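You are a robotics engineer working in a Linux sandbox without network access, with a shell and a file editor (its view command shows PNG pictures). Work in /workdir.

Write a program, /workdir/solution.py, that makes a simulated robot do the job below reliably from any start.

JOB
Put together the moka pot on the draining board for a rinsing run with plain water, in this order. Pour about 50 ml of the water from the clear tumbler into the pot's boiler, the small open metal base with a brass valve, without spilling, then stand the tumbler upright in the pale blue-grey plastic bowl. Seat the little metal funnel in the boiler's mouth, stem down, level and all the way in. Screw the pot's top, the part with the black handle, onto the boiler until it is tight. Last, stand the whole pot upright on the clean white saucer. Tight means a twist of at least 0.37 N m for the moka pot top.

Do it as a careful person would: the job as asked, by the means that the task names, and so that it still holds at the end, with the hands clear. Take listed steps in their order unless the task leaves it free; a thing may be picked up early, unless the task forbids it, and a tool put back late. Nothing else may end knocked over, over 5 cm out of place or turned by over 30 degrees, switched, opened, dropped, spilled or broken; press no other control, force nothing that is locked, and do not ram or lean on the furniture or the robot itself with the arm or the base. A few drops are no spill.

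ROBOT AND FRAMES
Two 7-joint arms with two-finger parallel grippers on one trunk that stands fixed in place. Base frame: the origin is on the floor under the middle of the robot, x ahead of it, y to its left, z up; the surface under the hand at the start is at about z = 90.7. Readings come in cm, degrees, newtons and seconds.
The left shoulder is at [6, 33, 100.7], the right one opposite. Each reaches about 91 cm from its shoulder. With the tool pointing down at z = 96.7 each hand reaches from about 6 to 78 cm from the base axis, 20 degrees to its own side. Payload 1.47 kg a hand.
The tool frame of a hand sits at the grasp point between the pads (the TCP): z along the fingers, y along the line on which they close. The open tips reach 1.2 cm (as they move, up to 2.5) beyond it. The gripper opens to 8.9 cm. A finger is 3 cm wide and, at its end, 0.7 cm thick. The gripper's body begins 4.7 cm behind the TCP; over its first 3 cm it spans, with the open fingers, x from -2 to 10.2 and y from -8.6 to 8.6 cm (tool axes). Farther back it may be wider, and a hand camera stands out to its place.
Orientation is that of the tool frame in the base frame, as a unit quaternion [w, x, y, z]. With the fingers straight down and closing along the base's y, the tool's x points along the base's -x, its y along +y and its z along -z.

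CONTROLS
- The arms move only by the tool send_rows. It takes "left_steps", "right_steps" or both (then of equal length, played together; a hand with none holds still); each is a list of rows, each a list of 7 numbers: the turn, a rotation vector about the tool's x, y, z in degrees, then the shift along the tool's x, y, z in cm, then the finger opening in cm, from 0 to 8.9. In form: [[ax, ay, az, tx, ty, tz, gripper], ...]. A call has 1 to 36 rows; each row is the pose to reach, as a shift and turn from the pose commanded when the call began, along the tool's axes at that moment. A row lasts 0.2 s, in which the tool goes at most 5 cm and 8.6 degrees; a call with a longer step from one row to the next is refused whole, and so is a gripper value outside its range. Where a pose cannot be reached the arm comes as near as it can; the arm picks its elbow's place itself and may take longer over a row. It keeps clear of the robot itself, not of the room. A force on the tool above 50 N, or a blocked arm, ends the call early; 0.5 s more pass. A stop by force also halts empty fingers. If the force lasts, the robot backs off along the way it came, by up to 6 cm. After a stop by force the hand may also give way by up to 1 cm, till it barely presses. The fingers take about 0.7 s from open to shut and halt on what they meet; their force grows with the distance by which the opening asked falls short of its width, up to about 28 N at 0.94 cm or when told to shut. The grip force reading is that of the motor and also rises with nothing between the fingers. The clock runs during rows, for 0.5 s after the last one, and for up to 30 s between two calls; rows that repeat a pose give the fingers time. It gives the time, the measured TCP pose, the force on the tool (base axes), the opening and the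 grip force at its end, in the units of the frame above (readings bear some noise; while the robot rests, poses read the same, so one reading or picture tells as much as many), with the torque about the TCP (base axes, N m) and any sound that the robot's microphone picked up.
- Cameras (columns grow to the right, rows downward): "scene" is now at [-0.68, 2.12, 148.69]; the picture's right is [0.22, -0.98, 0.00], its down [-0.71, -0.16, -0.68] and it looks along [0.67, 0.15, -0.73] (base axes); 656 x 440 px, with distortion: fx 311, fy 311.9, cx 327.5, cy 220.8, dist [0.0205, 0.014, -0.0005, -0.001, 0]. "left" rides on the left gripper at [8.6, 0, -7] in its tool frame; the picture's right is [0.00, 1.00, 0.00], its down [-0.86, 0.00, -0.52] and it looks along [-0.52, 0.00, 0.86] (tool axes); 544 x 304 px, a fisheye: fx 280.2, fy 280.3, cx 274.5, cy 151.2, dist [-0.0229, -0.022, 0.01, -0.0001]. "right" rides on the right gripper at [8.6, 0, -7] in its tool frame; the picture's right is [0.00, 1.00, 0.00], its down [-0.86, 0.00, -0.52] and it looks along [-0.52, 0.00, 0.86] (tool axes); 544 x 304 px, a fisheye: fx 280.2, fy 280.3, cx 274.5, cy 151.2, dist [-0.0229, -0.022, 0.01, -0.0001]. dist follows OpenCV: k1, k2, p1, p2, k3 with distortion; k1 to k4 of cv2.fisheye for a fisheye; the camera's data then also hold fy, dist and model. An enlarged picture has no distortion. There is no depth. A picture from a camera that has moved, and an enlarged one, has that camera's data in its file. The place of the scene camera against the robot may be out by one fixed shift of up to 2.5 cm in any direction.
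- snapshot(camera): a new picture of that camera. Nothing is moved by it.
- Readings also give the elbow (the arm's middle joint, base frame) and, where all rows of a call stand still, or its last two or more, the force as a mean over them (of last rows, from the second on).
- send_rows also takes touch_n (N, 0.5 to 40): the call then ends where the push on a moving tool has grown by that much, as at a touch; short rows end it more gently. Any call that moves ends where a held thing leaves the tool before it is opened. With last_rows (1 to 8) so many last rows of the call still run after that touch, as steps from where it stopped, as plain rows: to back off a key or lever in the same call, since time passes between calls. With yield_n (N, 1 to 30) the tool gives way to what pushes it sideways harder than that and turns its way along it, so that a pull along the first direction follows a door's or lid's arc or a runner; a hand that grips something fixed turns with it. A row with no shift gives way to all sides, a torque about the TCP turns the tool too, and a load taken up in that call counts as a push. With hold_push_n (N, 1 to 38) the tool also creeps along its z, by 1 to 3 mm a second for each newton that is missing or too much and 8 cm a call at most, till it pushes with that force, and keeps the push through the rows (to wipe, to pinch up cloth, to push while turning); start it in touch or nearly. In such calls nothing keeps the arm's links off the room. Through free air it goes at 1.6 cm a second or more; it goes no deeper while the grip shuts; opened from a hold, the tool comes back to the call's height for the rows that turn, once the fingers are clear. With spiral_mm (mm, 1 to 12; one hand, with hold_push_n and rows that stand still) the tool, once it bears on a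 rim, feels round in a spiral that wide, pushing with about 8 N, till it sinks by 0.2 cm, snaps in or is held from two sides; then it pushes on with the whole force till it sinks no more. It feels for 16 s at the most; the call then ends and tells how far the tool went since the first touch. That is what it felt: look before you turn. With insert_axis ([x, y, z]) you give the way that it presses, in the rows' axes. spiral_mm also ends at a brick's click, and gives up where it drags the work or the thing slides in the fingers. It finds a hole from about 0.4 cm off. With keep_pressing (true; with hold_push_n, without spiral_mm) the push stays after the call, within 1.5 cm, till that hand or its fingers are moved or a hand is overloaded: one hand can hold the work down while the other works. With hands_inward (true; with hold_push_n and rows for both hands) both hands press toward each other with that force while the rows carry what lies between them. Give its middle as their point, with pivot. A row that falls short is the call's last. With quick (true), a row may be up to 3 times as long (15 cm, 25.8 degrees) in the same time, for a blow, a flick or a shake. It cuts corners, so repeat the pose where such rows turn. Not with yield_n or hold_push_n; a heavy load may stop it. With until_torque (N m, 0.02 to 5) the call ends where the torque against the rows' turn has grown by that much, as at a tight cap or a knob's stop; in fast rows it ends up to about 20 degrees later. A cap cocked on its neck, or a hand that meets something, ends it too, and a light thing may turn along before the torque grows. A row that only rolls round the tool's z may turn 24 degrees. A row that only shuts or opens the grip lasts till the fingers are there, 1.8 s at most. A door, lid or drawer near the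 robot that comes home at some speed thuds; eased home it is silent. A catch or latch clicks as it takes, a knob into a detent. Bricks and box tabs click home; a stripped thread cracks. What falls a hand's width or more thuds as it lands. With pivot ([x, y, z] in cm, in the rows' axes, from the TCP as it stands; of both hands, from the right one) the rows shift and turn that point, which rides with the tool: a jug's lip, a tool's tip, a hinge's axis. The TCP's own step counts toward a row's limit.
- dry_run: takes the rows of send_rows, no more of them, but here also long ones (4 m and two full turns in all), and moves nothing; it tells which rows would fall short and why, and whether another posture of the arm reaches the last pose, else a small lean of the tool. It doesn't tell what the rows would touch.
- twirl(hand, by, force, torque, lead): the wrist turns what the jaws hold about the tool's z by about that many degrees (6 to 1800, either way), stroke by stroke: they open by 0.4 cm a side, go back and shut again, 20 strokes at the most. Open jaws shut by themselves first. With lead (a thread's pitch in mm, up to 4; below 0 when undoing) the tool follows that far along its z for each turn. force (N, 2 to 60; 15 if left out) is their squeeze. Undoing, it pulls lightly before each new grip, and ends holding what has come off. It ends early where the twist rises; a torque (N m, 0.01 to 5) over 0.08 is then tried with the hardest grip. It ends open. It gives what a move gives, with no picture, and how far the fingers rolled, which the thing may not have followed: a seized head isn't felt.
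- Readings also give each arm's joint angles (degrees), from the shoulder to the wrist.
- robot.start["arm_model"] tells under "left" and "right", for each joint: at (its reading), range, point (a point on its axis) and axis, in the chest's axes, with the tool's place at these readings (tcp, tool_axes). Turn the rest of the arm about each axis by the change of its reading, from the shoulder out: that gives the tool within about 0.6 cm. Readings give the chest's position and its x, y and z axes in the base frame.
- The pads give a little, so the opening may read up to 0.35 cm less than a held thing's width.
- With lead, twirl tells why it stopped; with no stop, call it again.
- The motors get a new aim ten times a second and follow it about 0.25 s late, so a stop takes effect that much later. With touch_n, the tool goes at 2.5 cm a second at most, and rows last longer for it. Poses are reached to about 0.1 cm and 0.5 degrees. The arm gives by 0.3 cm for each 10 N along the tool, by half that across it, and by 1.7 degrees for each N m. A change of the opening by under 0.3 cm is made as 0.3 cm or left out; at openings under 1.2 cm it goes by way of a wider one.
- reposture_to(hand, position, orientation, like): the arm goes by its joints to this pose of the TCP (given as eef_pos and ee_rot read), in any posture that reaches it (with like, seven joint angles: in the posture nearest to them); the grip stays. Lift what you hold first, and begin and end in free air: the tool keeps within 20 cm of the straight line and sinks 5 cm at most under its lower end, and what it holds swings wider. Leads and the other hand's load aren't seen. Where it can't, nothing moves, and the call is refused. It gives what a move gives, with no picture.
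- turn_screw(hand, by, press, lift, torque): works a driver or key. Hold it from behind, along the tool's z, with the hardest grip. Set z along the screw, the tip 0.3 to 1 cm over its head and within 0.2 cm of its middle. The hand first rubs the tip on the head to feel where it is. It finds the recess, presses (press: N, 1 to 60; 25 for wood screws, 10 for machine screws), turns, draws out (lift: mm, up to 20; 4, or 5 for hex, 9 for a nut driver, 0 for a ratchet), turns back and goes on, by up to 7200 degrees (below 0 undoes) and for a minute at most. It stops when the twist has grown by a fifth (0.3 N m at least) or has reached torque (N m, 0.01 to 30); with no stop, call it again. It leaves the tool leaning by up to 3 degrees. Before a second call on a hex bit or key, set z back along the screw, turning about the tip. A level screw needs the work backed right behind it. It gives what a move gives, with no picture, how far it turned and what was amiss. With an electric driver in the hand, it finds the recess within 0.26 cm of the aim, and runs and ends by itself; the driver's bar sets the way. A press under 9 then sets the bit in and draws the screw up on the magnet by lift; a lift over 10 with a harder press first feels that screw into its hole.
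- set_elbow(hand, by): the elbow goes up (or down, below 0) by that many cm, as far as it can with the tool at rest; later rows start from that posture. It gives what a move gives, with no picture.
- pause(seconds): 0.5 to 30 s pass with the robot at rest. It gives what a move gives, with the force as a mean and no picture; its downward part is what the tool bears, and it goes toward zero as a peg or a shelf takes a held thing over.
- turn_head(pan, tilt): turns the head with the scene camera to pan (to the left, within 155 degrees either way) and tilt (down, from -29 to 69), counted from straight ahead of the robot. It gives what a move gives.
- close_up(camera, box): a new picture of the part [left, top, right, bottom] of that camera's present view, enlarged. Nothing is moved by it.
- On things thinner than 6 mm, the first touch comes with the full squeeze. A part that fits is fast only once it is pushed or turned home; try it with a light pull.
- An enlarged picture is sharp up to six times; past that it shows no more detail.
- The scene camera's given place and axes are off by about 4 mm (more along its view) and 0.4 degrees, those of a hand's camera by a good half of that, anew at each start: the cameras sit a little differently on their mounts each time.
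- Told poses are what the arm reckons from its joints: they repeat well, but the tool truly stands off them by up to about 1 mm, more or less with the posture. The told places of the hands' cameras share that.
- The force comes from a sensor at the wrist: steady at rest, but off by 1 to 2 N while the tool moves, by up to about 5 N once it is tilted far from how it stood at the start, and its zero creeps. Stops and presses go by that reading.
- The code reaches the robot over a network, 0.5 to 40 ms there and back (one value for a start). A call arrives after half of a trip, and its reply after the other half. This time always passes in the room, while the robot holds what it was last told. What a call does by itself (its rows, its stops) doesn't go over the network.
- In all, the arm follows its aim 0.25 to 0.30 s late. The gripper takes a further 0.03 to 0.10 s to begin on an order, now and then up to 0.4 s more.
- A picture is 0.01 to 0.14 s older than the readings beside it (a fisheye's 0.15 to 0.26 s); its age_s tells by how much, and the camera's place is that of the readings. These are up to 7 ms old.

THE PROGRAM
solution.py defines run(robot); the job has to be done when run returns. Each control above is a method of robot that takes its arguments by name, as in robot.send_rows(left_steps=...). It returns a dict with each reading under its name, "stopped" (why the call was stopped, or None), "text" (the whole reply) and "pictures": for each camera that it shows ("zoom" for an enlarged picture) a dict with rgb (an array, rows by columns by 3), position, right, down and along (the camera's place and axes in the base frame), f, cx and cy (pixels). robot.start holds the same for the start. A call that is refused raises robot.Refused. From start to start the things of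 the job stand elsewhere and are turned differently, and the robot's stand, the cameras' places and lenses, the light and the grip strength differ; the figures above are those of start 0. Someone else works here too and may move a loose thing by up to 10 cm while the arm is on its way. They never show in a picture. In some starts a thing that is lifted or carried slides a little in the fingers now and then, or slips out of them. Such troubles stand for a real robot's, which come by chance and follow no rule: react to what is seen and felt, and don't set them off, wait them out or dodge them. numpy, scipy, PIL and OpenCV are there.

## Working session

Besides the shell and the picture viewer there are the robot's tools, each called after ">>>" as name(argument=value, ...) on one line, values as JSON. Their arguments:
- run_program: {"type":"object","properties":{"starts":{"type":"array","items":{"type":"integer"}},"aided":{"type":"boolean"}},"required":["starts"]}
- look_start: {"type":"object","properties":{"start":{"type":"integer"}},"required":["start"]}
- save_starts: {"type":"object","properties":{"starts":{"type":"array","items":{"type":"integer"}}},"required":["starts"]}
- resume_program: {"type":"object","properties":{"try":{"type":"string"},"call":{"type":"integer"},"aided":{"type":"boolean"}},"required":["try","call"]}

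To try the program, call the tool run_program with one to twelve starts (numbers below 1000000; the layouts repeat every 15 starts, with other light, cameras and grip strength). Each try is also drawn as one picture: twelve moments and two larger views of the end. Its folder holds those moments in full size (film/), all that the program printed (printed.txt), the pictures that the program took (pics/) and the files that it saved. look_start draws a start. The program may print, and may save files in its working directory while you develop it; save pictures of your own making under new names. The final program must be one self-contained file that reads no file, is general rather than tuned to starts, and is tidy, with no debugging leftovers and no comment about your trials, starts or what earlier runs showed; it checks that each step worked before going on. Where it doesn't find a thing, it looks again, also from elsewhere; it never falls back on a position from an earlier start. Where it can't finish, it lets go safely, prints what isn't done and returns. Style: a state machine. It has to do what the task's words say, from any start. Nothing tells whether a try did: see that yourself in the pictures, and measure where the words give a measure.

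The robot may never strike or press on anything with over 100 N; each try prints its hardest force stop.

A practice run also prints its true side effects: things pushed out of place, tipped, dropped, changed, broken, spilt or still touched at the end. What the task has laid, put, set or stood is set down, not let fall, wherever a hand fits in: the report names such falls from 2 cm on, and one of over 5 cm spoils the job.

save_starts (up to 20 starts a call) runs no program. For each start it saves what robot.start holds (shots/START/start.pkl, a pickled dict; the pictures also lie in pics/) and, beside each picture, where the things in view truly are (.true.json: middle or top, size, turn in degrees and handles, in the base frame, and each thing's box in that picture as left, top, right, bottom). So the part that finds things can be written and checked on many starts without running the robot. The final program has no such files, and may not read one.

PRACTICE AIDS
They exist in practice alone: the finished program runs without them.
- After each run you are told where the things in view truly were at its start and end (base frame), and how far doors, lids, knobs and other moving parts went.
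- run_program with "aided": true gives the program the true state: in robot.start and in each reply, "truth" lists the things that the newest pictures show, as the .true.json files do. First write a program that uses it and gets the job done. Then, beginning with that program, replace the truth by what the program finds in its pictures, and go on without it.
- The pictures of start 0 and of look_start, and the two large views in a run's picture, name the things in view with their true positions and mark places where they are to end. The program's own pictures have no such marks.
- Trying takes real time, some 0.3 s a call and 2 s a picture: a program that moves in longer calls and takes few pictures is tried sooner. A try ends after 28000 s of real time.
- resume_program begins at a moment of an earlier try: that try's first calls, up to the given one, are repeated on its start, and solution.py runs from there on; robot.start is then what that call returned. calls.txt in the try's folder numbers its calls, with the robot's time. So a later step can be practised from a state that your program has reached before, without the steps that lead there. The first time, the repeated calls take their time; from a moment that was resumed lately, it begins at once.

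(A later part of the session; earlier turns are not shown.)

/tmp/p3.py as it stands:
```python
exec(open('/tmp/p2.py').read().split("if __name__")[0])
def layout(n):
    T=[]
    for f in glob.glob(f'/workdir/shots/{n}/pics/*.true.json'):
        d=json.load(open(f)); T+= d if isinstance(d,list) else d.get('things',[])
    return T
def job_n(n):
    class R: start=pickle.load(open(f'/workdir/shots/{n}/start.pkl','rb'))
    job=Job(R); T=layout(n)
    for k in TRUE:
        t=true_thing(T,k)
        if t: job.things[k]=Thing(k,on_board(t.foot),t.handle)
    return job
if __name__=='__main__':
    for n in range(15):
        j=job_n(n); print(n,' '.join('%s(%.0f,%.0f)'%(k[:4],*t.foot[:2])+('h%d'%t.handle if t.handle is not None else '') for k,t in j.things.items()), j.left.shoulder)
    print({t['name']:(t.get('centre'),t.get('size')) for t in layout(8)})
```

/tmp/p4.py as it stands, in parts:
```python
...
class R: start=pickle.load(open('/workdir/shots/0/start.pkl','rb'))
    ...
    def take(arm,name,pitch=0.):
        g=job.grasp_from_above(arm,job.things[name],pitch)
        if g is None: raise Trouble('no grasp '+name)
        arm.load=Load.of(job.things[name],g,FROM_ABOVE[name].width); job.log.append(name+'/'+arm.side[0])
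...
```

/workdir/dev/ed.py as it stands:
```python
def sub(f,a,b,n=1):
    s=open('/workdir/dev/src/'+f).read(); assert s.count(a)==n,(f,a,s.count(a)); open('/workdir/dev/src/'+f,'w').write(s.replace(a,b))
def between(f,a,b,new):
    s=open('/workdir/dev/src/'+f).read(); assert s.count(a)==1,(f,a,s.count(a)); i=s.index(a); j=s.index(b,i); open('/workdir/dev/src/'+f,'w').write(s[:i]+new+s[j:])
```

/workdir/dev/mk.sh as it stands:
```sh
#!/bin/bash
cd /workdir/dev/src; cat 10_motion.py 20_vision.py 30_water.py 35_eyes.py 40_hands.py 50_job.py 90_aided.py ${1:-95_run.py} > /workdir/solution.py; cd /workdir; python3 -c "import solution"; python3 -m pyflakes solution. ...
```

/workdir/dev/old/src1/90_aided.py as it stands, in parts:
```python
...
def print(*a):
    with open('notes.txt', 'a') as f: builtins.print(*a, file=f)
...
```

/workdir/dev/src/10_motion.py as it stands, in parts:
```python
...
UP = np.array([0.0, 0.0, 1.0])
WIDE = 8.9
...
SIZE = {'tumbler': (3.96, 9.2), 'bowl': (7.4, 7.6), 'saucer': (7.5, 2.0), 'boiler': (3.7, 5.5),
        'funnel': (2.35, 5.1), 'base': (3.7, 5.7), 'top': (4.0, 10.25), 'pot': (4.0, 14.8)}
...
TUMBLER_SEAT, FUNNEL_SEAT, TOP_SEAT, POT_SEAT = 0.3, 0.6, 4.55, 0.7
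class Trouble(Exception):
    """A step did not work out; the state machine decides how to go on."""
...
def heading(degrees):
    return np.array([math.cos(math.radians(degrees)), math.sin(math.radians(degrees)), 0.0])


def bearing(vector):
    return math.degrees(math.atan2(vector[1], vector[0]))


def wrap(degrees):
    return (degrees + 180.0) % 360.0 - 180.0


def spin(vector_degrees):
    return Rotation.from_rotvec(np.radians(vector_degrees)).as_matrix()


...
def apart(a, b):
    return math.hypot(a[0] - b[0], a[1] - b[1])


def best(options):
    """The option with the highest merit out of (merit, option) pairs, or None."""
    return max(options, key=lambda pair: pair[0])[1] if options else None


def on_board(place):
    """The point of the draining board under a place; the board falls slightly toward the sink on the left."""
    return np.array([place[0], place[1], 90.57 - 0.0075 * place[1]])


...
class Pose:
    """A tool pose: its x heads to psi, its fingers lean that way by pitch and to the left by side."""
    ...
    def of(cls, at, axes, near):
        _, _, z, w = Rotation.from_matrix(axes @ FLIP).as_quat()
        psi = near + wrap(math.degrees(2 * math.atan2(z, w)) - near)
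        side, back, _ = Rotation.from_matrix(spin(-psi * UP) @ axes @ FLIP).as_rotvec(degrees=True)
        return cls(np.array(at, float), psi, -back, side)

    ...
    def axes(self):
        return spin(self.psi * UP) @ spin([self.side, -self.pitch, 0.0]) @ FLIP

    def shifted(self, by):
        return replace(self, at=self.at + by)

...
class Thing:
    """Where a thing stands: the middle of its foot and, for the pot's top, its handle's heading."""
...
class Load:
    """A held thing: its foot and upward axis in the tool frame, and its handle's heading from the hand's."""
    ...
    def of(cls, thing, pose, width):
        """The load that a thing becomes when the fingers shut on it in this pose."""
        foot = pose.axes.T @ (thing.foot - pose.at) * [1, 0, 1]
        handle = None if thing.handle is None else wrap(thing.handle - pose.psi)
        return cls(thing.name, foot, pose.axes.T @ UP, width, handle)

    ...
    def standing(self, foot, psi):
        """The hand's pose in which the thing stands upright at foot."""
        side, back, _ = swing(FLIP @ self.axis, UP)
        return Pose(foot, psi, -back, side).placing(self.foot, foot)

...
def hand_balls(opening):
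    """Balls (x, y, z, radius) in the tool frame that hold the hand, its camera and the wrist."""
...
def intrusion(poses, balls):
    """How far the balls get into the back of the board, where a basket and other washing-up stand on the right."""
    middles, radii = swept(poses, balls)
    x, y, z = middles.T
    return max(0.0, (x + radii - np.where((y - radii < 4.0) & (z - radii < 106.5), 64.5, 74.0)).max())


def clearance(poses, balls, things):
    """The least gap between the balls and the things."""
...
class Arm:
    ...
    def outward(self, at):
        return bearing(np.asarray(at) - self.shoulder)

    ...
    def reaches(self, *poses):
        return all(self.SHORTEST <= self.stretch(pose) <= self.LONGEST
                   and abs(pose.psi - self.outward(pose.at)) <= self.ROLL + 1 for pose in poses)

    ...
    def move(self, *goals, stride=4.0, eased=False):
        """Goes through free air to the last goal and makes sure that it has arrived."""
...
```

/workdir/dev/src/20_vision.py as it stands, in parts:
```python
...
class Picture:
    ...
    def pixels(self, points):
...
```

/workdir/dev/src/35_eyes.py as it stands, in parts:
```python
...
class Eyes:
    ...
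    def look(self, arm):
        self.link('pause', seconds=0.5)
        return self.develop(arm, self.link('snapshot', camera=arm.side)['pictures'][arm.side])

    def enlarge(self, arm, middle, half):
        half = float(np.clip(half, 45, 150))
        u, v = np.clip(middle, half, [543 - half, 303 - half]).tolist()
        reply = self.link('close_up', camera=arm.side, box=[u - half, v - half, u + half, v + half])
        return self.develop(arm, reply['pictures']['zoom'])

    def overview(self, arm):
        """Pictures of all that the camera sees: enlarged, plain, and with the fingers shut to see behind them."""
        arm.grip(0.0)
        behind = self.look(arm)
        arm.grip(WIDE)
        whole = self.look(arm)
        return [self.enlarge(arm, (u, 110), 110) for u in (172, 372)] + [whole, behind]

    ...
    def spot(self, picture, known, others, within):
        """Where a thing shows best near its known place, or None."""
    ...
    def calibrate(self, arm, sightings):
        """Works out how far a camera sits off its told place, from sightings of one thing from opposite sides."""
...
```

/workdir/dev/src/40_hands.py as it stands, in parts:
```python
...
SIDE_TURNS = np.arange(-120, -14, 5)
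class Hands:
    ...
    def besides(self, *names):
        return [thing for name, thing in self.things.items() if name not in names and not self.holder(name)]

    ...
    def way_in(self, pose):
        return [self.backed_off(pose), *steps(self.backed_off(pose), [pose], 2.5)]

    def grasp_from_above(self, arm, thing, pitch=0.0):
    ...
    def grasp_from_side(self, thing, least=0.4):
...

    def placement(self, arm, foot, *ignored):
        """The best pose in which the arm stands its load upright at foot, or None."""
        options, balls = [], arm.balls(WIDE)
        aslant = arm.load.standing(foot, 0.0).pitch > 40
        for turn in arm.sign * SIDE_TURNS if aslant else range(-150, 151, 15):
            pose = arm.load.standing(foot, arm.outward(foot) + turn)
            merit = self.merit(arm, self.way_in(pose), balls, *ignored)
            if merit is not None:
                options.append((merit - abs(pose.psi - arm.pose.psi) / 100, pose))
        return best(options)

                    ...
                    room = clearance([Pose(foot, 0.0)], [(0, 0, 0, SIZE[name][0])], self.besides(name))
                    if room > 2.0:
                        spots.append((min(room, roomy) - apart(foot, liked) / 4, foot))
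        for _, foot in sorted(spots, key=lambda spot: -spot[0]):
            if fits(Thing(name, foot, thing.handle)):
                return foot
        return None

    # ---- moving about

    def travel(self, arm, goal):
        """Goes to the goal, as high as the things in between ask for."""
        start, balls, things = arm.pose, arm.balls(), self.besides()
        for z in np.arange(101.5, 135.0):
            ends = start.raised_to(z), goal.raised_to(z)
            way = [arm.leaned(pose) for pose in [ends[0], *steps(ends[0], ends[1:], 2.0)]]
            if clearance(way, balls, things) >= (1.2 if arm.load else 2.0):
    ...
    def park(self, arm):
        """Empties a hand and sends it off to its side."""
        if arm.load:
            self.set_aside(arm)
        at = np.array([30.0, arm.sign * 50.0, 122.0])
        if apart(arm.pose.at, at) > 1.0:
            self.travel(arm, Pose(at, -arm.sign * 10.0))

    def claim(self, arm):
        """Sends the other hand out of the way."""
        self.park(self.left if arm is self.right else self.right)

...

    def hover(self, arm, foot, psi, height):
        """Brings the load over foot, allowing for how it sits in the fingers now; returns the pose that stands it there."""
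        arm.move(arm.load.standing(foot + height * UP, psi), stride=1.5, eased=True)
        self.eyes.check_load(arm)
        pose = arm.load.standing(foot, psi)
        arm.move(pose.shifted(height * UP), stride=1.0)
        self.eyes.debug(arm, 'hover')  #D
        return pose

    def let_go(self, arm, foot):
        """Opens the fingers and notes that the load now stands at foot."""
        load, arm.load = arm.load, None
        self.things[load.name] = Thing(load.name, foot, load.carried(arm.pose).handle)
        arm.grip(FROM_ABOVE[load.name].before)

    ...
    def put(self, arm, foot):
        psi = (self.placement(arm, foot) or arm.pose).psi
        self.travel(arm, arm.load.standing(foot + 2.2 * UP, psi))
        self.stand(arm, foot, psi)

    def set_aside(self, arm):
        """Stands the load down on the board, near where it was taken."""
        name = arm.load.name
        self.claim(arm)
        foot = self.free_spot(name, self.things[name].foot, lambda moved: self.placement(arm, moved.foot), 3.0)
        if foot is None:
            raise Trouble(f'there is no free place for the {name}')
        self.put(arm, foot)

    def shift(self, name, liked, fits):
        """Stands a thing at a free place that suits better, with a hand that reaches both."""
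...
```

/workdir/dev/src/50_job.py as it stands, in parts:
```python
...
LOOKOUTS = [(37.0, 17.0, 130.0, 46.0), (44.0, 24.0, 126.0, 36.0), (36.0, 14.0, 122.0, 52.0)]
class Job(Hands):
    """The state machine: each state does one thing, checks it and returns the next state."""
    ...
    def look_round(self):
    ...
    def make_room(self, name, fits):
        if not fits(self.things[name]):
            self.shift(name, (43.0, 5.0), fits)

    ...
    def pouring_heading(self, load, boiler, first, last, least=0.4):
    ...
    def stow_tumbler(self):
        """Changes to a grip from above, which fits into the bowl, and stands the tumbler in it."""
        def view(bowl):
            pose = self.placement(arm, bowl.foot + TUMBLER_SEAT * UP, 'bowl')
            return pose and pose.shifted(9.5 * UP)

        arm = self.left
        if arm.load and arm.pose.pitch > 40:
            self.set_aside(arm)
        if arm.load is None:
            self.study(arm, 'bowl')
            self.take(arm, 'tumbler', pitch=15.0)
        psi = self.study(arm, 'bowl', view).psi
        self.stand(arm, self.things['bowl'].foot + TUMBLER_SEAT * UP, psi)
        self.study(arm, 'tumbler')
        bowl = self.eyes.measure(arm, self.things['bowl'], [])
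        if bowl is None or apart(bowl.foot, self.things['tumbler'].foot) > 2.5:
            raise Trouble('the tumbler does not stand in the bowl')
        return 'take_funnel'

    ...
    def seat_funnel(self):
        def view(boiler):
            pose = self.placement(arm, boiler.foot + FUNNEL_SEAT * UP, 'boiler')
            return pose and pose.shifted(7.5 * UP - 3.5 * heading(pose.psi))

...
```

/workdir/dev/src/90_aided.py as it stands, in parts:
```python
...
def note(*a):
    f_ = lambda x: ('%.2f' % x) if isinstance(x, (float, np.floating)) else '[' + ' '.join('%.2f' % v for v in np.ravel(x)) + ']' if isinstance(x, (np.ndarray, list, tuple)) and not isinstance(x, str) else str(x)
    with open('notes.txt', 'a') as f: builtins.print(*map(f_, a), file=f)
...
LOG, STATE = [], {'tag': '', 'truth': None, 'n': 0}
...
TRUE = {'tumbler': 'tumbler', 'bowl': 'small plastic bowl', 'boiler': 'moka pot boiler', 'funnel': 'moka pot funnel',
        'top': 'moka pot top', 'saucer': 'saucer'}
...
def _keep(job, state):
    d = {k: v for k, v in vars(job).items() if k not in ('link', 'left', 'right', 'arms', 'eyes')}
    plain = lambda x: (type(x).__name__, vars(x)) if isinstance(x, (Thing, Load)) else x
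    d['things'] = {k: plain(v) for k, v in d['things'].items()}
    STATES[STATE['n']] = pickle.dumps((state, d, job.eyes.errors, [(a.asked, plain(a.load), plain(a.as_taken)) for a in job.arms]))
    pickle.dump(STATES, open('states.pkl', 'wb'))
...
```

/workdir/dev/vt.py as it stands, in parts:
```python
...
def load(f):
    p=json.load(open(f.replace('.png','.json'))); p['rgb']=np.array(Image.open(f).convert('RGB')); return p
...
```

```bash
cd /workdir/dev; python3 - <<'E'
from ed import *
between('40_hands.py','    def placement(self, arm, foot, *ignored):','    # ---- moving about','''    def placement(self, arm, load, foot, *ignored):
        """The best pose in which the arm stands a load upright at foot, or None."""
        options, balls = [], hand_balls(WIDE) + load.balls()
        aslant = load.standing(foot, 0.0).pitch > 40
        for turn in arm.sign * SIDE_TURNS if aslant else range(-150, 151, 15):
            pose = load.standing(foot, arm.outward(foot) + turn)
            merit = self.merit(arm, self.way_in(pose), balls, *ignored)
            if merit is not None:
                options.append((merit - abs(pose.psi - arm.pose.psi) / 100, pose))
        return best(options)

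    def free_spot(self, name, liked, fits, roomy=6.0):
        """A place within the span of the things, near the liked one, at which the named thing fits its purpose."""
        radius, spots = SIZE[name][0], []
        span = np.array([other.foot[:2] + way * (SIZE[other.name][0] - radius)
                         for other in self.things.values() for way in (-1, 1)])
        for x in np.arange(span[:, 0].min(), span[:, 0].max() + 0.1):
            for y in np.arange(span[:, 1].max(), span[:, 1].min() - 0.1, -1.0):
                foot = on_board([x, y])
                ball = [Pose(foot, 0.0)], [(0, 0, 0, radius)]
                room = clearance(*ball, self.besides(name))
                if room > 2.0 and not intrusion(*ball):
                    spots.append((min(room, roomy) - apart(foot, liked) / 4, foot))
        for _, foot in sorted(spots, key=lambda spot: -spot[0])[:400]:
            if fits(replace(self.things[name], foot=foot)):
                return foot
        return None

''')
sub('40_hands.py','psi = (self.placement(arm, foot) or arm.pose).psi','psi = (self.placement(arm, arm.load, foot) or arm.pose).psi')
sub('40_hands.py','''        name = arm.load.name
        self.claim(arm)
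        foot = self.free_spot(name, self.things[name].foot, lambda moved: self.placement(arm, moved.foot), 3.0)
''','''        name = arm.load.name
        self.claim(arm)
        foot = self.free_spot(name, self.things[name].foot, lambda moved: self.placement(arm, arm.load, moved.foot), 3.0)
''')
sub('40_hands.py','''    def hover(self, arm, foot, psi, height):''','''    def take_for(self, arm, name, target, pitches):
        """Picks a thing up, with the hand leaning as far as it must to stand it on the target later."""
        thing, foot = self.things[name], self.things[target].foot
        for pitch in pitches:
            grasp = self.grasp_from_above(arm, thing, pitch)
            if grasp and self.placement(arm, Load.of(thing, grasp, 0.0), foot + 5.0 * UP, name, target):
                return self.take(arm, name, pitch)
        raise Trouble(f'the {name} cannot be brought to the {target}')

    def hover(self, arm, foot, psi, height):''')
sub('50_job.py',"pose = self.placement(arm, bowl.foot + TUMBLER_SEAT * UP, 'bowl')","pose = self.placement(arm, arm.load, bowl.foot + TUMBLER_SEAT * UP, 'bowl')")
sub('50_job.py',"self.take(arm, 'tumbler', pitch=15.0)","self.take_for(arm, 'tumbler', 'bowl', (15.0, 25.0, 35.0, 0.0))")
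sub('50_job.py',"pose = self.placement(arm, boiler.foot + FUNNEL_SEAT * UP, 'boiler')","pose = self.placement(arm, arm.load, boiler.foot + FUNNEL_SEAT * UP, 'boiler')")
E
cat > /tmp/plan_steps.py <<'E'
job.make_room('boiler', job.pourable)
if job.grasp_from_side(T['tumbler']) is None: job.shift('tumbler', (45.0, 25.0), lambda moved,job=job: job.grasp_from_side(moved, 1.5))
g=job.grasp_from_side(T['tumbler']); L.load=Load.of(T['tumbler'],g,7.45)
if job.pouring_heading(L.load,T['boiler'],46,78) is None: raise Trouble('no pour')
job.set_aside(L); job.log.pop()
job.take_for(L,'tumbler','bowl',(15.,25.,35.,0.)); job.log.pop()
if job.placement(L,L.load,T['bowl'].foot+.3*UP,'bowl') is None: raise Trouble('no bowl')
L.load=None; T['tumbler']=Thing('tumbler',T['bowl'].foot+.3*UP)
A=[a for a,ok in ((Rr,job.grasp_from_above(Rr,T['funnel'])),(L,job.grasp_from_above(L,T['funnel']))) if ok]
if not A: raise Trouble('no funnel')
job.take(A[0],'funnel'); job.log.pop()
if job.placement(A[0],A[0].load,T['boiler'].foot+.6*UP,'boiler') is None: raise Trouble('no seat')
A[0].load=None; T['base']=Thing('base',T.pop('boiler').foot); del T['funnel']
if not job.grasp_from_above(Rr,T['top']): job.shift('top', (52.0, -8.0), lambda moved,job=job,Rr=Rr: job.grasp_from_above(Rr, moved))
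job.take(Rr,'top'); job.log.pop(); Rr.load=None
T['pot']=Thing('pot',T.pop('base').foot,-90.); del T['top']
job.take_for(Rr,'pot','saucer',(0.,12.,24.)); job.log.pop()
E
timeout 570 python3 /tmp/p4.py 200 | cut -c1-230
```

```text
[0, 1, 2, 3, 4, 5, 6, 7, 8, 9, 10, 11, 12, 13, 14]
0 (70.48, 24.64) ok [] 0.2s
1 (66.7, 37.94) ok ['top/r', '(50,0)'] 0.3s
2 (69.36, 32.9) ok ['boiler/l', '(42,5)'] 0.4s
3 (68.1, 25.76) ok [] 0.2s
4 (55.5, 9.8) ok [] 0.2s
5 (68.66, 21.42) ok [] 0.2s
6 (67.26, 8.68) ok [] 0.2s
7 (64.6, 29.12) ok [] 0.2s
8 (61.24, 27.16) ok ['tumbler/l', '(38,30)'] 0.2s
9 (76.78, 28.42) ok ['boiler/l', '(47,-2)', 'top/l', '(52,-15)'] 0.4s
10 (68.1, 8.96) ok [] 0.2s
11 (71.74, 21.14) ok [] 0.2s
12 (69.92, 30.66) ok [] 0.2s
13 (61.38, 25.76) ok [] 0.2s
14 (75.8, 26.88) ok ['boiler/l', '(45,0)'] 0.3s
150 no funnel {'bowl': (70, 35), 'sauc': (56, -15), 'tumb': (52, 28), 'top': (58, 0), 'boil': (39, 13), 'funn': (73, -9)} [] 0.2s
Counter({'ok': 199, 'no funnel': 1})
```

```bash
cd /workdir/dev; cat > src/x3.py <<'E'


def topple(job, name, rng):
    arm = next(a for a in (job.right, job.left) if job.grasp_from_above(a, job.things[name]))
    job.take(arm, name)
    foot = job.free_spot(name, (47.0, -3.0), lambda m: job.placement(arm, arm.load, m.foot), 9.0)
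    psi = job.placement(arm, arm.load, foot).psi
    pose = arm.load.standing(foot + 3.0 * UP, psi)
    job.travel(arm, pose)
    for _ in range(20):
        a = rng.uniform(0, 360)
        tilted = Pose.of(pose.at, spin(rng.uniform(28, 38) * heading(a)) @ pose.axes, psi)
        if arm.reaches(tilted) and tilted.pitch > -18 and clearance([tilted], arm.balls(WIDE), job.besides()) > 0.5: break
    arm.move(tilted, stride=1.5)
    job.let_go(arm, foot)
    arm.move(pose.shifted(12 * UP), stride=2.0)
    return arm


def run(robot):
    job = STATE['job'] = Job(robot)
    job.look_round(); job.calibrate()
    rng = np.random.default_rng(int(abs(robot.start['left_eef_pos'][0] * 1000)))
    for name in ('top', 'funnel'):
        arm = topple(job, name, rng)
        STATE['tag'] = 'fallen ' + name
        for dx, dy, z in ((0, 0, 20), (6, 5, 20), (-5, -7, 20)):
            at = job.things[name].foot + [dx, dy, z]
            job.travel(arm, Pose(at - 9 * heading(arm.outward(at)), arm.outward(at), 15.0))
            job.eyes.look(arm)
        t = [t for t in STATE['truth'] if t['name'] == TRUE[name]]
        note(name, t)
        if t:
            c = np.array(t[0]['centre']); job.things[name] = Thing(name, on_board(c))
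            for turn in (-60, 30):
                psi = arm.outward(c) + turn
                job.travel(arm, Pose(c + 11 * UP - 7 * heading(psi), psi, 10.0))
                STATE['tag'] = 'close ' + name
                p = job.eyes.look(arm); job.eyes.enlarge(arm, p.pixels(c), 130 if name == 'top' else 70)
    for arm in job.arms: job.park(arm)
    for arm in job.arms:
        x, y, z, pitch = LOOKOUTS[0]
        job.travel(arm, Pose(np.array([x, arm.sign * y, z]), 0.0, pitch)); job.eyes.overview(arm)
    note('end', STATE['n']); _keep(job, 'look_round')
E
bash mk.sh x3.py
```

```text
(no output)
```

>>> run_program(starts=[18,20,22,26,27,42], aided=true)

```text
start 18: the program crashed; ended at 110 s after 82 calls; force stops 0; side effects: none; picture: runs/031_start18/film.png
truly, at the start (base frame, cm): tumbler middle [46.5, 27.2, 95.0], turned 168.0 degrees; moka pot boiler middle [42.3, 5.7, 93.3], turned 52.0 degrees; moka pot funnel middle [36.6, 18.7, 93.0], turned -149.0 degrees; moka boiler top [42.3, 5.7, 90.9], turned 52.0 degrees; saucer middle [44.6, -20.9, 91.7], turned -177.0 degrees; moka pot lid middle [56.0, 1.0, 98.2], turned to -0.0 degrees (shut 0.0, open 110.0); moka pot top middle [56.0, -0.3, 94.0], turned -90.0 degrees; thirteenth curtain ring middle [23.2, 33.8, 83.7], slid to -0.0 (shut 0.0, open 55.2); twelfth curtain ring middle [23.2, 38.9, 83.7], slid to 0.0 (shut 0.0, open 50.9); eleventh curtain ring middle [23.2, 43.5, 83.7], slid to -0.0 (shut 0.0, open 47.1)
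truly, at the end (base frame, cm): tumbler middle [46.5, 27.2, 95.0], turned 168.0 degrees; moka pot boiler middle [42.3, 5.7, 93.3], turned 52.0 degrees; moka pot funnel middle [36.6, 18.7, 93.0], turned -149.0 degrees; moka boiler top [42.3, 5.7, 90.9], turned 52.0 degrees; saucer middle [44.6, -20.9, 91.7], turned -177.0 degrees; moka pot lid middle [55.3, 1.5, 98.2], turned to -0.0 degrees (shut 0.0, open 110.0); moka pot top middle [55.3, 0.3, 94.0], turned -91.0 degrees; mesh basket middle [75.0, -13.0, 98.3], turned -90.0 degrees; tenth curtain ring middle [23.2, 51.7, 83.8], slid to -0.0 (shut 0.0, open 39.7); eleventh curtain ring middle [23.2, 43.5, 83.7], slid to -0.0 (shut 0.0, open 47.1); ninth curtain ring middle [23.2, 57.4, 83.8], slid to 0.0 (shut 0.0, open 34.8); twelfth curtain ring middle [23.2, 38.9, 83.7], slid to 0.0 (shut 0.0, open 50.9); eighth curtain ring middle [23.2, 63.4, 83.9], slid to -0.0 (shut 0.0, open 29.5); dishwasher programme dial middle [24.7, -18.7, 72.9], turned to 0.0 degrees (shut 0.0, open 180.0); seventh curtain ring middle [23.2, 68.6, 83.9], slid to -0.0 (shut 0.0, open 25.2); splatter screen middle [82.6, -10.8, 112.4], turned -90.0 degrees
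truly, parts that move: moka pot lid turns from 0 (shut) to 110 (open) degrees: -0 at the start, -0 to -0 on the way, -0 at the end; thirteenth curtain ring slides from 0 (shut) to 552 (open) mm: -0 at the start, -0 to -0 on the way, -0 at the end; twelfth curtain ring slides from 0 (shut) to 509 (open) mm: 0 at the start, 0 to 0 on the way, 0 at the end; eleventh curtain ring slides from 0 (shut) to 471 (open) mm: -0 at the start, -0 to -0 on the way, -0 at the end; tenth curtain ring slides from 0 (shut) to 397 (open) mm: -0 at the start, -0 to -0 on the way, -0 at the end; ninth curtain ring slides from 0 (shut) to 348 (open) mm: 0 at the start, 0 to 0 on the way, 0 at the end; eighth curtain ring slides from 0 (shut) to 295 (open) mm: -0 at the start, -0 to -0 on the way, -0 at the end; seventh curtain ring slides from 0 (shut) to 252 (open) mm: -0 at the start, -0 to -0 on the way, -0 at the end
Traceback (most recent call last):
  File "solution.py", line 1716, in run
    note(name, t)
    ~~~~^^^^^^^^^
  File "solution.py", line 1603, in note
    with open('notes.txt', 'a') as f: builtins.print(*map(f_, a), file=f)
                                      ~~~~~~~~~~~~~~^^^^^^^^^^^^^^^^^^^^^
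  File "solution.py", line 1602, in <lambda>
    f_ = lambda x: ('%.2f' % x) if isinstance(x, (float, np.floating)) else '[' + ' '.join('%.2f' % v for v in np.ravel(x)) + ']' if isinstance(x, (np.ndarray, list, tuple)) and not isinstance(x, str) else str(x)
                                                                                  ~~~~~~~~^^^^^^^^^^^^^^^^^^^^^^^^^^^^^^^^^
  File "solution.py", line 1602, in <genexpr>
    f_ = lambda x: ('%.2f' % x) if isinstance(x, (float, np.floating)) else '[' + ' '.join('%.2f' % v for v in np.ravel(x)) + ']' if isinstance(x, (np.ndarray, list, tuple)) and not isinstance(x, str) else str(x)
                                                                                           ~~~~~~~^~~
TypeError: must be real number, not dict

start 20: the program crashed; ended at 116 s after 85 calls; force stops 0; side effects: none; picture: runs/031_start20/film.png
truly, at the start (base frame, cm): tumbler middle [56.9, 40.2, 94.9], turned -109.0 degrees; moka pot boiler middle [42.5, 10.5, 93.3], turned -14.0 degrees; moka pot funnel middle [43.1, 0.9, 93.1], turned 27.0 degrees; moka boiler top [42.5, 10.6, 90.9], turned -14.0 degrees; saucer middle [57.8, -20.0, 91.7], turned -139.0 degrees; moka pot lid middle [58.2, -1.9, 98.3], turned to -0.0 degrees (shut 0.0, open 110.0); moka pot top middle [58.2, -3.2, 94.1], turned -90.0 degrees; thirteenth curtain ring middle [28.2, 38.8, 83.7], slid to -0.0 (shut 0.0, open 55.2); small plastic bowl middle [68.7, 21.4, 94.2], turned 12.0 degrees
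truly, at the end (base frame, cm): tumbler middle [56.9, 40.2, 94.9], turned -109.0 degrees; moka pot boiler middle [42.5, 10.5, 93.3], turned -14.0 degrees; suds bowl top [68.7, 21.4, 90.9], turned 12.0 degrees; moka pot funnel middle [43.1, 0.9, 93.1], turned 27.0 degrees; moka boiler top [42.5, 10.6, 90.9], turned -14.0 degrees; saucer middle [57.8, -20.0, 91.7], turned -139.0 degrees; moka pot lid middle [59.7, 2.6, 98.3], turned to -0.0 degrees (shut 0.0, open 110.0); moka pot top middle [60.6, 1.8, 94.0], turned -43.0 degrees; mesh basket middle [77.2, -15.9, 98.3], turned -90.0 degrees; eleventh curtain ring middle [28.2, 48.5, 83.7], slid to -0.0 (shut 0.0, open 47.1); twelfth curtain ring middle [28.2, 43.9, 83.7], slid to 0.0 (shut 0.0, open 50.9); tenth curtain ring middle [28.2, 56.7, 83.8], slid to -0.0 (shut 0.0, open 39.7); ninth curtain ring middle [28.2, 62.4, 83.8], slid to 0.0 (shut 0.0, open 34.8); dishwasher programme dial middle [29.7, -13.7, 72.9], turned to 0.0 degrees (shut 0.0, open 180.0); eighth curtain ring middle [28.2, 68.4, 83.9], slid to -0.0 (shut 0.0, open 29.5); small plastic bowl middle [68.7, 21.4, 94.2], turned 12.0 degrees
truly, parts that move: moka pot lid turns from 0 (shut) to 110 (open) degrees: -0 at the start, -0 to -0 on the way, -0 at the end; thirteenth curtain ring slides from 0 (shut) to 552 (open) mm: -0 at the start, -0 to -0 on the way, -0 at the end; eleventh curtain ring slides from 0 (shut) to 471 (open) mm: -0 at the start, -0 to -0 on the way, -0 at the end; twelfth curtain ring slides from 0 (shut) to 509 (open) mm: 0 at the start, 0 to 0 on the way, 0 at the end; tenth curtain ring slides from 0 (shut) to 397 (open) mm: -0 at the start, -0 to -0 on the way, -0 at the end; ninth curtain ring slides from 0 (shut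) to 348 (open) mm: 0 at the start, 0 to 0 on the way, 0 at the end; eighth curtain ring slides from 0 (shut) to 295 (open) mm: -0 at the start, -0 to -0 on the way, -0 at the end; seventh curtain ring slides from 0 (shut) to 252 (open) mm: -0 at the start, -0 to -0 on the way, -0 at the end
Traceback (most recent call last):
  File "solution.py", line 1716, in run
    note(name, t)
    ~~~~^^^^^^^^^
  File "solution.py", line 1603, in note
    with open('notes.txt', 'a') as f: builtins.print(*map(f_, a), file=f)
                                      ~~~~~~~~~~~~~~^^^^^^^^^^^^^^^^^^^^^
  File "solution.py", line 1602, in <lambda>
    f_ = lambda x: ('%.2f' % x) if isinstance(x, (float, np.floating)) else '[' + ' '.join('%.2f' % v for v in np.ravel(x)) + ']' if isinstance(x, (np.ndarray, list, tuple)) and not isinstance(x, str) else str(x)
                                                                                  ~~~~~~~~^^^^^^^^^^^^^^^^^^^^^^^^^^^^^^^^^
  File "solution.py", line 1602, in <genexpr>
    f_ = lambda x: ('%.2f' % x) if isinstance(x, (float, np.floating)) else '[' + ' '.join('%.2f' % v for v in np.ravel(x)) + ']' if isinstance(x, (np.ndarray, list, tuple)) and not isinstance(x, str) else str(x)
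                                                                                           ~~~~~~~^~~
TypeError: must be real number, not dict

start 22: the program crashed; ended at 114 s after 84 calls; force stops 0; side effects: none; picture: runs/031_start22/film.png
truly, at the start (base frame, cm): tumbler middle [40.8, 30.0, 95.0], turned -163.0 degrees; moka pot boiler middle [39.3, 17.8, 93.2], turned 41.0 degrees; moka pot funnel middle [50.0, 11.6, 93.0], turned 103.0 degrees; moka boiler top [39.3, 17.8, 90.9], turned 41.0 degrees; saucer middle [46.1, -21.0, 91.7], turned 15.0 degrees; moka pot lid middle [56.0, 1.9, 98.2], turned to -0.0 degrees (shut 0.0, open 110.0); moka pot top middle [56.0, 0.6, 94.0], turned -90.0 degrees; thirteenth curtain ring middle [23.2, 33.8, 83.7], slid to -0.0 (shut 0.0, open 55.2)
truly, at the end (base frame, cm): tumbler middle [40.8, 30.0, 95.0], turned -163.0 degrees; moka pot boiler middle [39.3, 17.8, 93.2], turned 41.0 degrees; moka pot funnel middle [50.0, 11.6, 93.0], turned 103.0 degrees; moka boiler top [39.3, 17.8, 90.9], turned 41.0 degrees; saucer middle [46.1, -21.0, 91.7], turned 15.0 degrees; moka pot lid middle [42.1, 2.0, 98.2], turned to -0.0 degrees (shut 0.0, open 110.0); moka pot top middle [42.3, 0.7, 94.0], turned -81.0 degrees; dishwasher programme dial middle [24.7, -18.7, 72.9], turned to 0.0 degrees (shut 0.0, open 180.0); tenth curtain ring middle [23.2, 51.7, 83.8], slid to -0.0 (shut 0.0, open 39.7); eleventh curtain ring middle [23.2, 43.5, 83.7], slid to -0.0 (shut 0.0, open 47.1); twelfth curtain ring middle [23.2, 38.9, 83.7], slid to 0.0 (shut 0.0, open 50.9); thirteenth curtain ring middle [23.2, 33.8, 83.7], slid to -0.0 (shut 0.0, open 55.2); dishwasher start key middle [25.4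, 8.7, 73.5], slid to -0.0 (shut 0.0, open 0.2)
truly, parts that move: moka pot lid turns from 0 (shut) to 110 (open) degrees: -0 at the start, -0 to -0 on the way, -0 at the end; thirteenth curtain ring slides from 0 (shut) to 552 (open) mm: -0 at the start, -0 to -0 on the way, -0 at the end; tenth curtain ring slides from 0 (shut) to 397 (open) mm: -0 at the start, -0 to -0 on the way, -0 at the end; eleventh curtain ring slides from 0 (shut) to 471 (open) mm: -0 at the start, -0 to -0 on the way, -0 at the end; ninth curtain ring slides from 0 (shut) to 348 (open) mm: 0 at the start, 0 to 0 on the way, 0 at the end; twelfth curtain ring slides from 0 (shut) to 509 (open) mm: 0 at the start, 0 to 0 on the way, 0 at the end; eighth curtain ring slides from 0 (shut) to 295 (open) mm: -0 at the start, -0 to -0 on the way, -0 at the end; seventh curtain ring slides from 0 (shut) to 252 (open) mm: -0 at the start, -0 to -0 on the way, -0 at the end
Traceback (most recent call last):
  File "solution.py", line 1716, in run
    note(name, t)
    ~~~~^^^^^^^^^
  File "solution.py", line 1603, in note
    with open('notes.txt', 'a') as f: builtins.print(*map(f_, a), file=f)
                                      ~~~~~~~~~~~~~~^^^^^^^^^^^^^^^^^^^^^
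  File "solution.py", line 1602, in <lambda>
    f_ = lambda x: ('%.2f' % x) if isinstance(x, (float, np.floating)) else '[' + ' '.join('%.2f' % v for v in np.ravel(x)) + ']' if isinstance(x, (np.ndarray, list, tuple)) and not isinstance(x, str) else str(x)
                                                                                  ~~~~~~~~^^^^^^^^^^^^^^^^^^^^^^^^^^^^^^^^^
  File "solution.py", line 1602, in <genexpr>
    f_ = lambda x: ('%.2f' % x) if isinstance(x, (float, np.floating)) else '[' + ' '.join('%.2f' % v for v in np.ravel(x)) + ']' if isinstance(x, (np.ndarray, list, tuple)) and not isinstance(x, str) else str(x)
                                                                                           ~~~~~~~^~~
TypeError: must be real number, not dict

start 26: the program crashed; ended at 118 s after 86 calls; force stops 0; side effects: none; picture: runs/031_start26/film.png
truly, at the start (base frame, cm): tumbler middle [50.5, 38.6, 94.9], turned -95.0 degrees; moka pot boiler middle [47.7, 12.9, 93.3], turned 5.0 degrees; moka pot funnel middle [42.0, 0.2, 93.1], turned -73.0 degrees; moka boiler top [47.7, 12.9, 90.9], turned 5.0 degrees; saucer middle [59.8, -17.7, 91.7], turned -110.0 degrees; moka pot lid middle [61.0, 4.7, 98.2], turned to -0.0 degrees (shut 0.0, open 110.0); moka pot top middle [61.0, 3.4, 94.0], turned -90.0 degrees; thirteenth curtain ring middle [28.2, 38.8, 83.7], slid to -0.0 (shut 0.0, open 55.2)
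truly, at the end (base frame, cm): tumbler middle [50.5, 38.6, 94.9], turned -95.0 degrees; moka pot boiler middle [47.7, 12.9, 93.3], turned 5.0 degrees; moka pot funnel middle [42.0, 0.2, 93.1], turned -73.0 degrees; moka boiler top [47.7, 12.9, 90.9], turned 5.0 degrees; saucer middle [59.8, -17.7, 91.7], turned -110.0 degrees; moka pot lid middle [42.7, -11.8, 98.4], turned to -0.0 degrees (shut 0.0, open 110.0); moka pot top middle [42.6, -13.0, 94.1], turned -94.0 degrees; eleventh curtain ring middle [28.2, 48.5, 83.7], slid to -0.0 (shut 0.0, open 47.1); twelfth curtain ring middle [28.2, 43.9, 83.7], slid to 0.0 (shut 0.0, open 50.9); tenth curtain ring middle [28.2, 56.7, 83.8], slid to -0.0 (shut 0.0, open 39.7); dishwasher programme dial middle [29.7, -13.7, 72.9], turned to 0.0 degrees (shut 0.0, open 180.0); thirteenth curtain ring middle [28.2, 38.8, 83.7], slid to -0.0 (shut 0.0, open 55.2); ninth curtain ring middle [28.2, 62.4, 83.8], slid to 0.0 (shut 0.0, open 34.8); eighth curtain ring middle [28.2, 68.4, 83.9], slid to -0.0 (shut 0.0, open 29.5); seventh curtain ring middle [28.2, 73.6, 83.9], slid to -0.0 (shut 0.0, open 25.2)
truly, parts that move: moka pot lid turns from 0 (shut) to 110 (open) degrees: -0 at the start, -0 to -0 on the way, -0 at the end; thirteenth curtain ring slides from 0 (shut) to 552 (open) mm: -0 at the start, -0 to -0 on the way, -0 at the end; eleventh curtain ring slides from 0 (shut) to 471 (open) mm: -0 at the start, -0 to -0 on the way, -0 at the end; twelfth curtain ring slides from 0 (shut) to 509 (open) mm: 0 at the start, 0 to 0 on the way, 0 at the end; tenth curtain ring slides from 0 (shut) to 397 (open) mm: -0 at the start, -0 to -0 on the way, -0 at the end; ninth curtain ring slides from 0 (shut) to 348 (open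) mm: 0 at the start, 0 to 0 on the way, 0 at the end; eighth curtain ring slides from 0 (shut) to 295 (open) mm: -0 at the start, -0 to -0 on the way, -0 at the end; seventh curtain ring slides from 0 (shut) to 252 (open) mm: -0 at the start, -0 to -0 on the way, -0 at the end
Traceback (most recent call last):
  File "solution.py", line 1716, in run
    note(name, t)
    ~~~~^^^^^^^^^
  File "solution.py", line 1603, in note
    with open('notes.txt', 'a') as f: builtins.print(*map(f_, a), file=f)
                                      ~~~~~~~~~~~~~~^^^^^^^^^^^^^^^^^^^^^
  File "solution.py", line 1602, in <lambda>
    f_ = lambda x: ('%.2f' % x) if isinstance(x, (float, np.floating)) else '[' + ' '.join('%.2f' % v for v in np.ravel(x)) + ']' if isinstance(x, (np.ndarray, list, tuple)) and not isinstance(x, str) else str(x)
                                                                                  ~~~~~~~~^^^^^^^^^^^^^^^^^^^^^^^^^^^^^^^^^
  File "solution.py", line 1602, in <genexpr>
    f_ = lambda x: ('%.2f' % x) if isinstance(x, (float, np.floating)) else '[' + ' '.join('%.2f' % v for v in np.ravel(x)) + ']' if isinstance(x, (np.ndarray, list, tuple)) and not isinstance(x, str) else str(x)
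                                                                                           ~~~~~~~^~~
TypeError: must be real number, not dict

start 27: the program crashed; ended at 110 s after 80 calls; force stops 0; side effects: moka top tipped; picture: runs/031_start27/film.png
truly, at the start (base frame, cm): tumbler middle [42.2, 30.9, 95.0], turned -177.0 degrees; moka pot boiler middle [51.5, 8.3, 93.3], turned -118.0 degrees; moka pot funnel middle [49.4, -4.1, 93.1], turned -114.0 degrees; moka boiler top [51.6, 8.3, 90.9], turned -118.0 degrees; saucer middle [53.2, -25.6, 91.7], turned 41.0 degrees; moka pot lid middle [58.2, -6.9, 98.3], turned to -0.0 degrees (shut 0.0, open 110.0); moka pot top middle [58.2, -8.2, 94.1], turned -90.0 degrees
truly, at the end (base frame, cm): tumbler middle [42.2, 30.9, 95.0], turned -177.0 degrees; moka pot boiler middle [51.5, 8.3, 93.3], turned -118.0 degrees; moka pot funnel middle [49.4, -4.1, 93.1], turned -114.0 degrees; moka boiler top [51.6, 8.3, 90.9], turned -118.0 degrees; saucer middle [53.2, -25.6, 91.7], turned 40.0 degrees; moka pot top middle [45.8, -18.2, 94.3], turned -99.0 degrees; moka pot lid middle [49.7, -18.3, 96.3], turned to 0.0 degrees (shut 0.0, open 110.0); dishwasher programme dial middle [29.7, -18.7, 72.9], turned to 0.0 degrees (shut 0.0, open 180.0); tenth curtain ring middle [28.2, 51.7, 83.8], slid to -0.0 (shut 0.0, open 39.7); eleventh curtain ring middle [28.2, 43.5, 83.7], slid to -0.0 (shut 0.0, open 47.1); ninth curtain ring middle [28.2, 57.4, 83.8], slid to 0.0 (shut 0.0, open 34.8); twelfth curtain ring middle [28.2, 38.9, 83.7], slid to 0.0 (shut 0.0, open 50.9); thirteenth curtain ring middle [28.2, 33.8, 83.7], slid to -0.0 (shut 0.0, open 55.2)
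truly, parts that move: moka pot lid turns from 0 (shut) to 110 (open) degrees: -0 at the start, -0 to -0 on the way, 0 at the end; tenth curtain ring slides from 0 (shut) to 397 (open) mm: -0 at the start, -0 to -0 on the way, -0 at the end; eleventh curtain ring slides from 0 (shut) to 471 (open) mm: -0 at the start, -0 to -0 on the way, -0 at the end; ninth curtain ring slides from 0 (shut) to 348 (open) mm: 0 at the start, 0 to 0 on the way, 0 at the end; twelfth curtain ring slides from 0 (shut) to 509 (open) mm: 0 at the start, 0 to 0 on the way, 0 at the end; eighth curtain ring slides from 0 (shut) to 295 (open) mm: -0 at the start, -0 to -0 on the way, -0 at the end; thirteenth curtain ring slides from 0 (shut) to 552 (open) mm: -0 at the start, -0 to -0 on the way, -0 at the end; seventh curtain ring slides from 0 (shut) to 252 (open) mm: -0 at the start, -0 to -0 on the way, -0 at the end
Traceback (most recent call last):
  File "solution.py", line 1716, in run
    note(name, t)
    ~~~~^^^^^^^^^
  File "solution.py", line 1603, in note
    with open('notes.txt', 'a') as f: builtins.print(*map(f_, a), file=f)
                                      ~~~~~~~~~~~~~~^^^^^^^^^^^^^^^^^^^^^
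  File "solution.py", line 1602, in <lambda>
    f_ = lambda x: ('%.2f' % x) if isinstance(x, (float, np.floating)) else '[' + ' '.join('%.2f' % v for v in np.ravel(x)) + ']' if isinstance(x, (np.ndarray, list, tuple)) and not isinstance(x, str) else str(x)
                                                                                  ~~~~~~~~^^^^^^^^^^^^^^^^^^^^^^^^^^^^^^^^^
  File "solution.py", line 1602, in <genexpr>
    f_ = lambda x: ('%.2f' % x) if isinstance(x, (float, np.floating)) else '[' + ' '.join('%.2f' % v for v in np.ravel(x)) + ']' if isinstance(x, (np.ndarray, list, tuple)) and not isinstance(x, str) else str(x)
                                                                                           ~~~~~~~^~~
TypeError: must be real number, not dict

start 42: the program crashed; ended at 117 s after 85 calls; force stops 0; side effects: none; picture: runs/031_start42/film.png
truly, at the start (base frame, cm): tumbler middle [42.2, 30.9, 95.0], turned -177.0 degrees; moka pot boiler middle [51.5, 8.3, 93.3], turned -118.0 degrees; moka pot funnel middle [49.4, -4.1, 93.1], turned -114.0 degrees; moka boiler top [51.6, 8.3, 90.9], turned -118.0 degrees; saucer middle [53.2, -25.6, 91.7], turned 41.0 degrees; moka pot lid middle [58.2, -6.9, 98.3], turned to -0.0 degrees (shut 0.0, open 110.0); moka pot top middle [58.2, -8.2, 94.1], turned -90.0 degrees
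truly, at the end (base frame, cm): tumbler middle [42.2, 30.9, 95.0], turned -177.0 degrees; moka pot boiler middle [51.5, 8.3, 93.3], turned -118.0 degrees; moka pot funnel middle [49.4, -4.1, 93.1], turned -114.0 degrees; moka boiler top [51.6, 8.3, 90.9], turned -118.0 degrees; saucer middle [53.2, -25.6, 91.7], turned 41.0 degrees; moka pot lid middle [41.8, -8.1, 98.3], turned to -0.0 degrees (shut 0.0, open 110.0); moka pot top middle [41.6, -9.4, 94.1], turned -99.0 degrees; dishwasher programme dial middle [29.7, -18.7, 72.9], turned to 0.0 degrees (shut 0.0, open 180.0); tenth curtain ring middle [28.2, 51.7, 83.8], slid to -0.0 (shut 0.0, open 39.7); eleventh curtain ring middle [28.2, 43.5, 83.7], slid to -0.0 (shut 0.0, open 47.1); ninth curtain ring middle [28.2, 57.4, 83.8], slid to 0.0 (shut 0.0, open 34.8); twelfth curtain ring middle [28.2, 38.9, 83.7], slid to 0.0 (shut 0.0, open 50.9); eighth curtain ring middle [28.2, 63.4, 83.9], slid to -0.0 (shut 0.0, open 29.5); thirteenth curtain ring middle [28.2, 33.8, 83.7], slid to -0.0 (shut 0.0, open 55.2); seventh curtain ring middle [28.2, 68.6, 83.9], slid to -0.0 (shut 0.0, open 25.2)
truly, parts that move: moka pot lid turns from 0 (shut) to 110 (open) degrees: -0 at the start, -0 to -0 on the way, -0 at the end; tenth curtain ring slides from 0 (shut) to 397 (open) mm: -0 at the start, -0 to -0 on the way, -0 at the end; eleventh curtain ring slides from 0 (shut) to 471 (open) mm: -0 at the start, -0 to -0 on the way, -0 at the end; ninth curtain ring slides from 0 (shut) to 348 (open) mm: 0 at the start, 0 to 0 on the way, 0 at the end; twelfth curtain ring slides from 0 (shut) to 509 (open) mm: 0 at the start, 0 to 0 on the way, 0 at the end; eighth curtain ring slides from 0 (shut) to 295 (open)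 mm: -0 at the start, -0 to -0 on the way, -0 at the end; thirteenth curtain ring slides from 0 (shut) to 552 (open) mm: -0 at the start, -0 to -0 on the way, -0 at the end; seventh curtain ring slides from 0 (shut) to 252 (open) mm: -0 at the start, -0 to -0 on the way, -0 at the end
Traceback (most recent call last):
  File "solution.py", line 1716, in run
    note(name, t)
    ~~~~^^^^^^^^^
  File "solution.py", line 1603, in note
    with open('notes.txt', 'a') as f: builtins.print(*map(f_, a), file=f)
                                      ~~~~~~~~~~~~~~^^^^^^^^^^^^^^^^^^^^^
  File "solution.py", line 1602, in <lambda>
    f_ = lambda x: ('%.2f' % x) if isinstance(x, (float, np.floating)) else '[' + ' '.join('%.2f' % v for v in np.ravel(x)) + ']' if isinstance(x, (np.ndarray, list, tuple)) and not isinstance(x, str) else str(x)
                                                                                  ~~~~~~~~^^^^^^^^^^^^^^^^^^^^^^^^^^^^^^^^^
  File "solution.py", line 1602, in <genexpr>
    f_ = lambda x: ('%.2f' % x) if isinstance(x, (float, np.floating)) else '[' + ' '.join('%.2f' % v for v in np.ravel(x)) + ']' if isinstance(x, (np.ndarray, list, tuple)) and not isinstance(x, str) else str(x)
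                                                                                           ~~~~~~~^~~
TypeError: must be real number, not dict
```

```bash
cd /workdir/dev; python3 - <<'E'
from ed import *
sub('x3.py',"note(name, t)","note(name, str(t))")
sub('x3.py',"rng.uniform(28, 38)","rng.uniform(50, 60) if name == 'top' else 25")
sub('x3.py',"spin(rng.uniform(50, 60) if name == 'top' else 25 * heading(a))","spin((rng.uniform(48, 56) if name == 'top' else 25) * heading(a))")
sub('x3.py',"range(20)","range(200)")
sub('x3.py',"tilted.pitch > -18","tilted.pitch > -18 and abs(tilted.side) < 40 and abs(wrap(bearing(tilted.axes[:, 2]) - arm.outward(pose.at))) < 100")
sub('x3.py',"foot + 3.0 * UP","foot + (1.5 if name == 'top' else 2.5) * UP")
sub('x3.py',"def run(robot):\n","def run(robot):\n    try: go(robot)\n    except Exception as e: print(repr(e))\n\n\ndef go(robot):\n")
E
bash mk.sh x3.py
```

```text
(no output)
```

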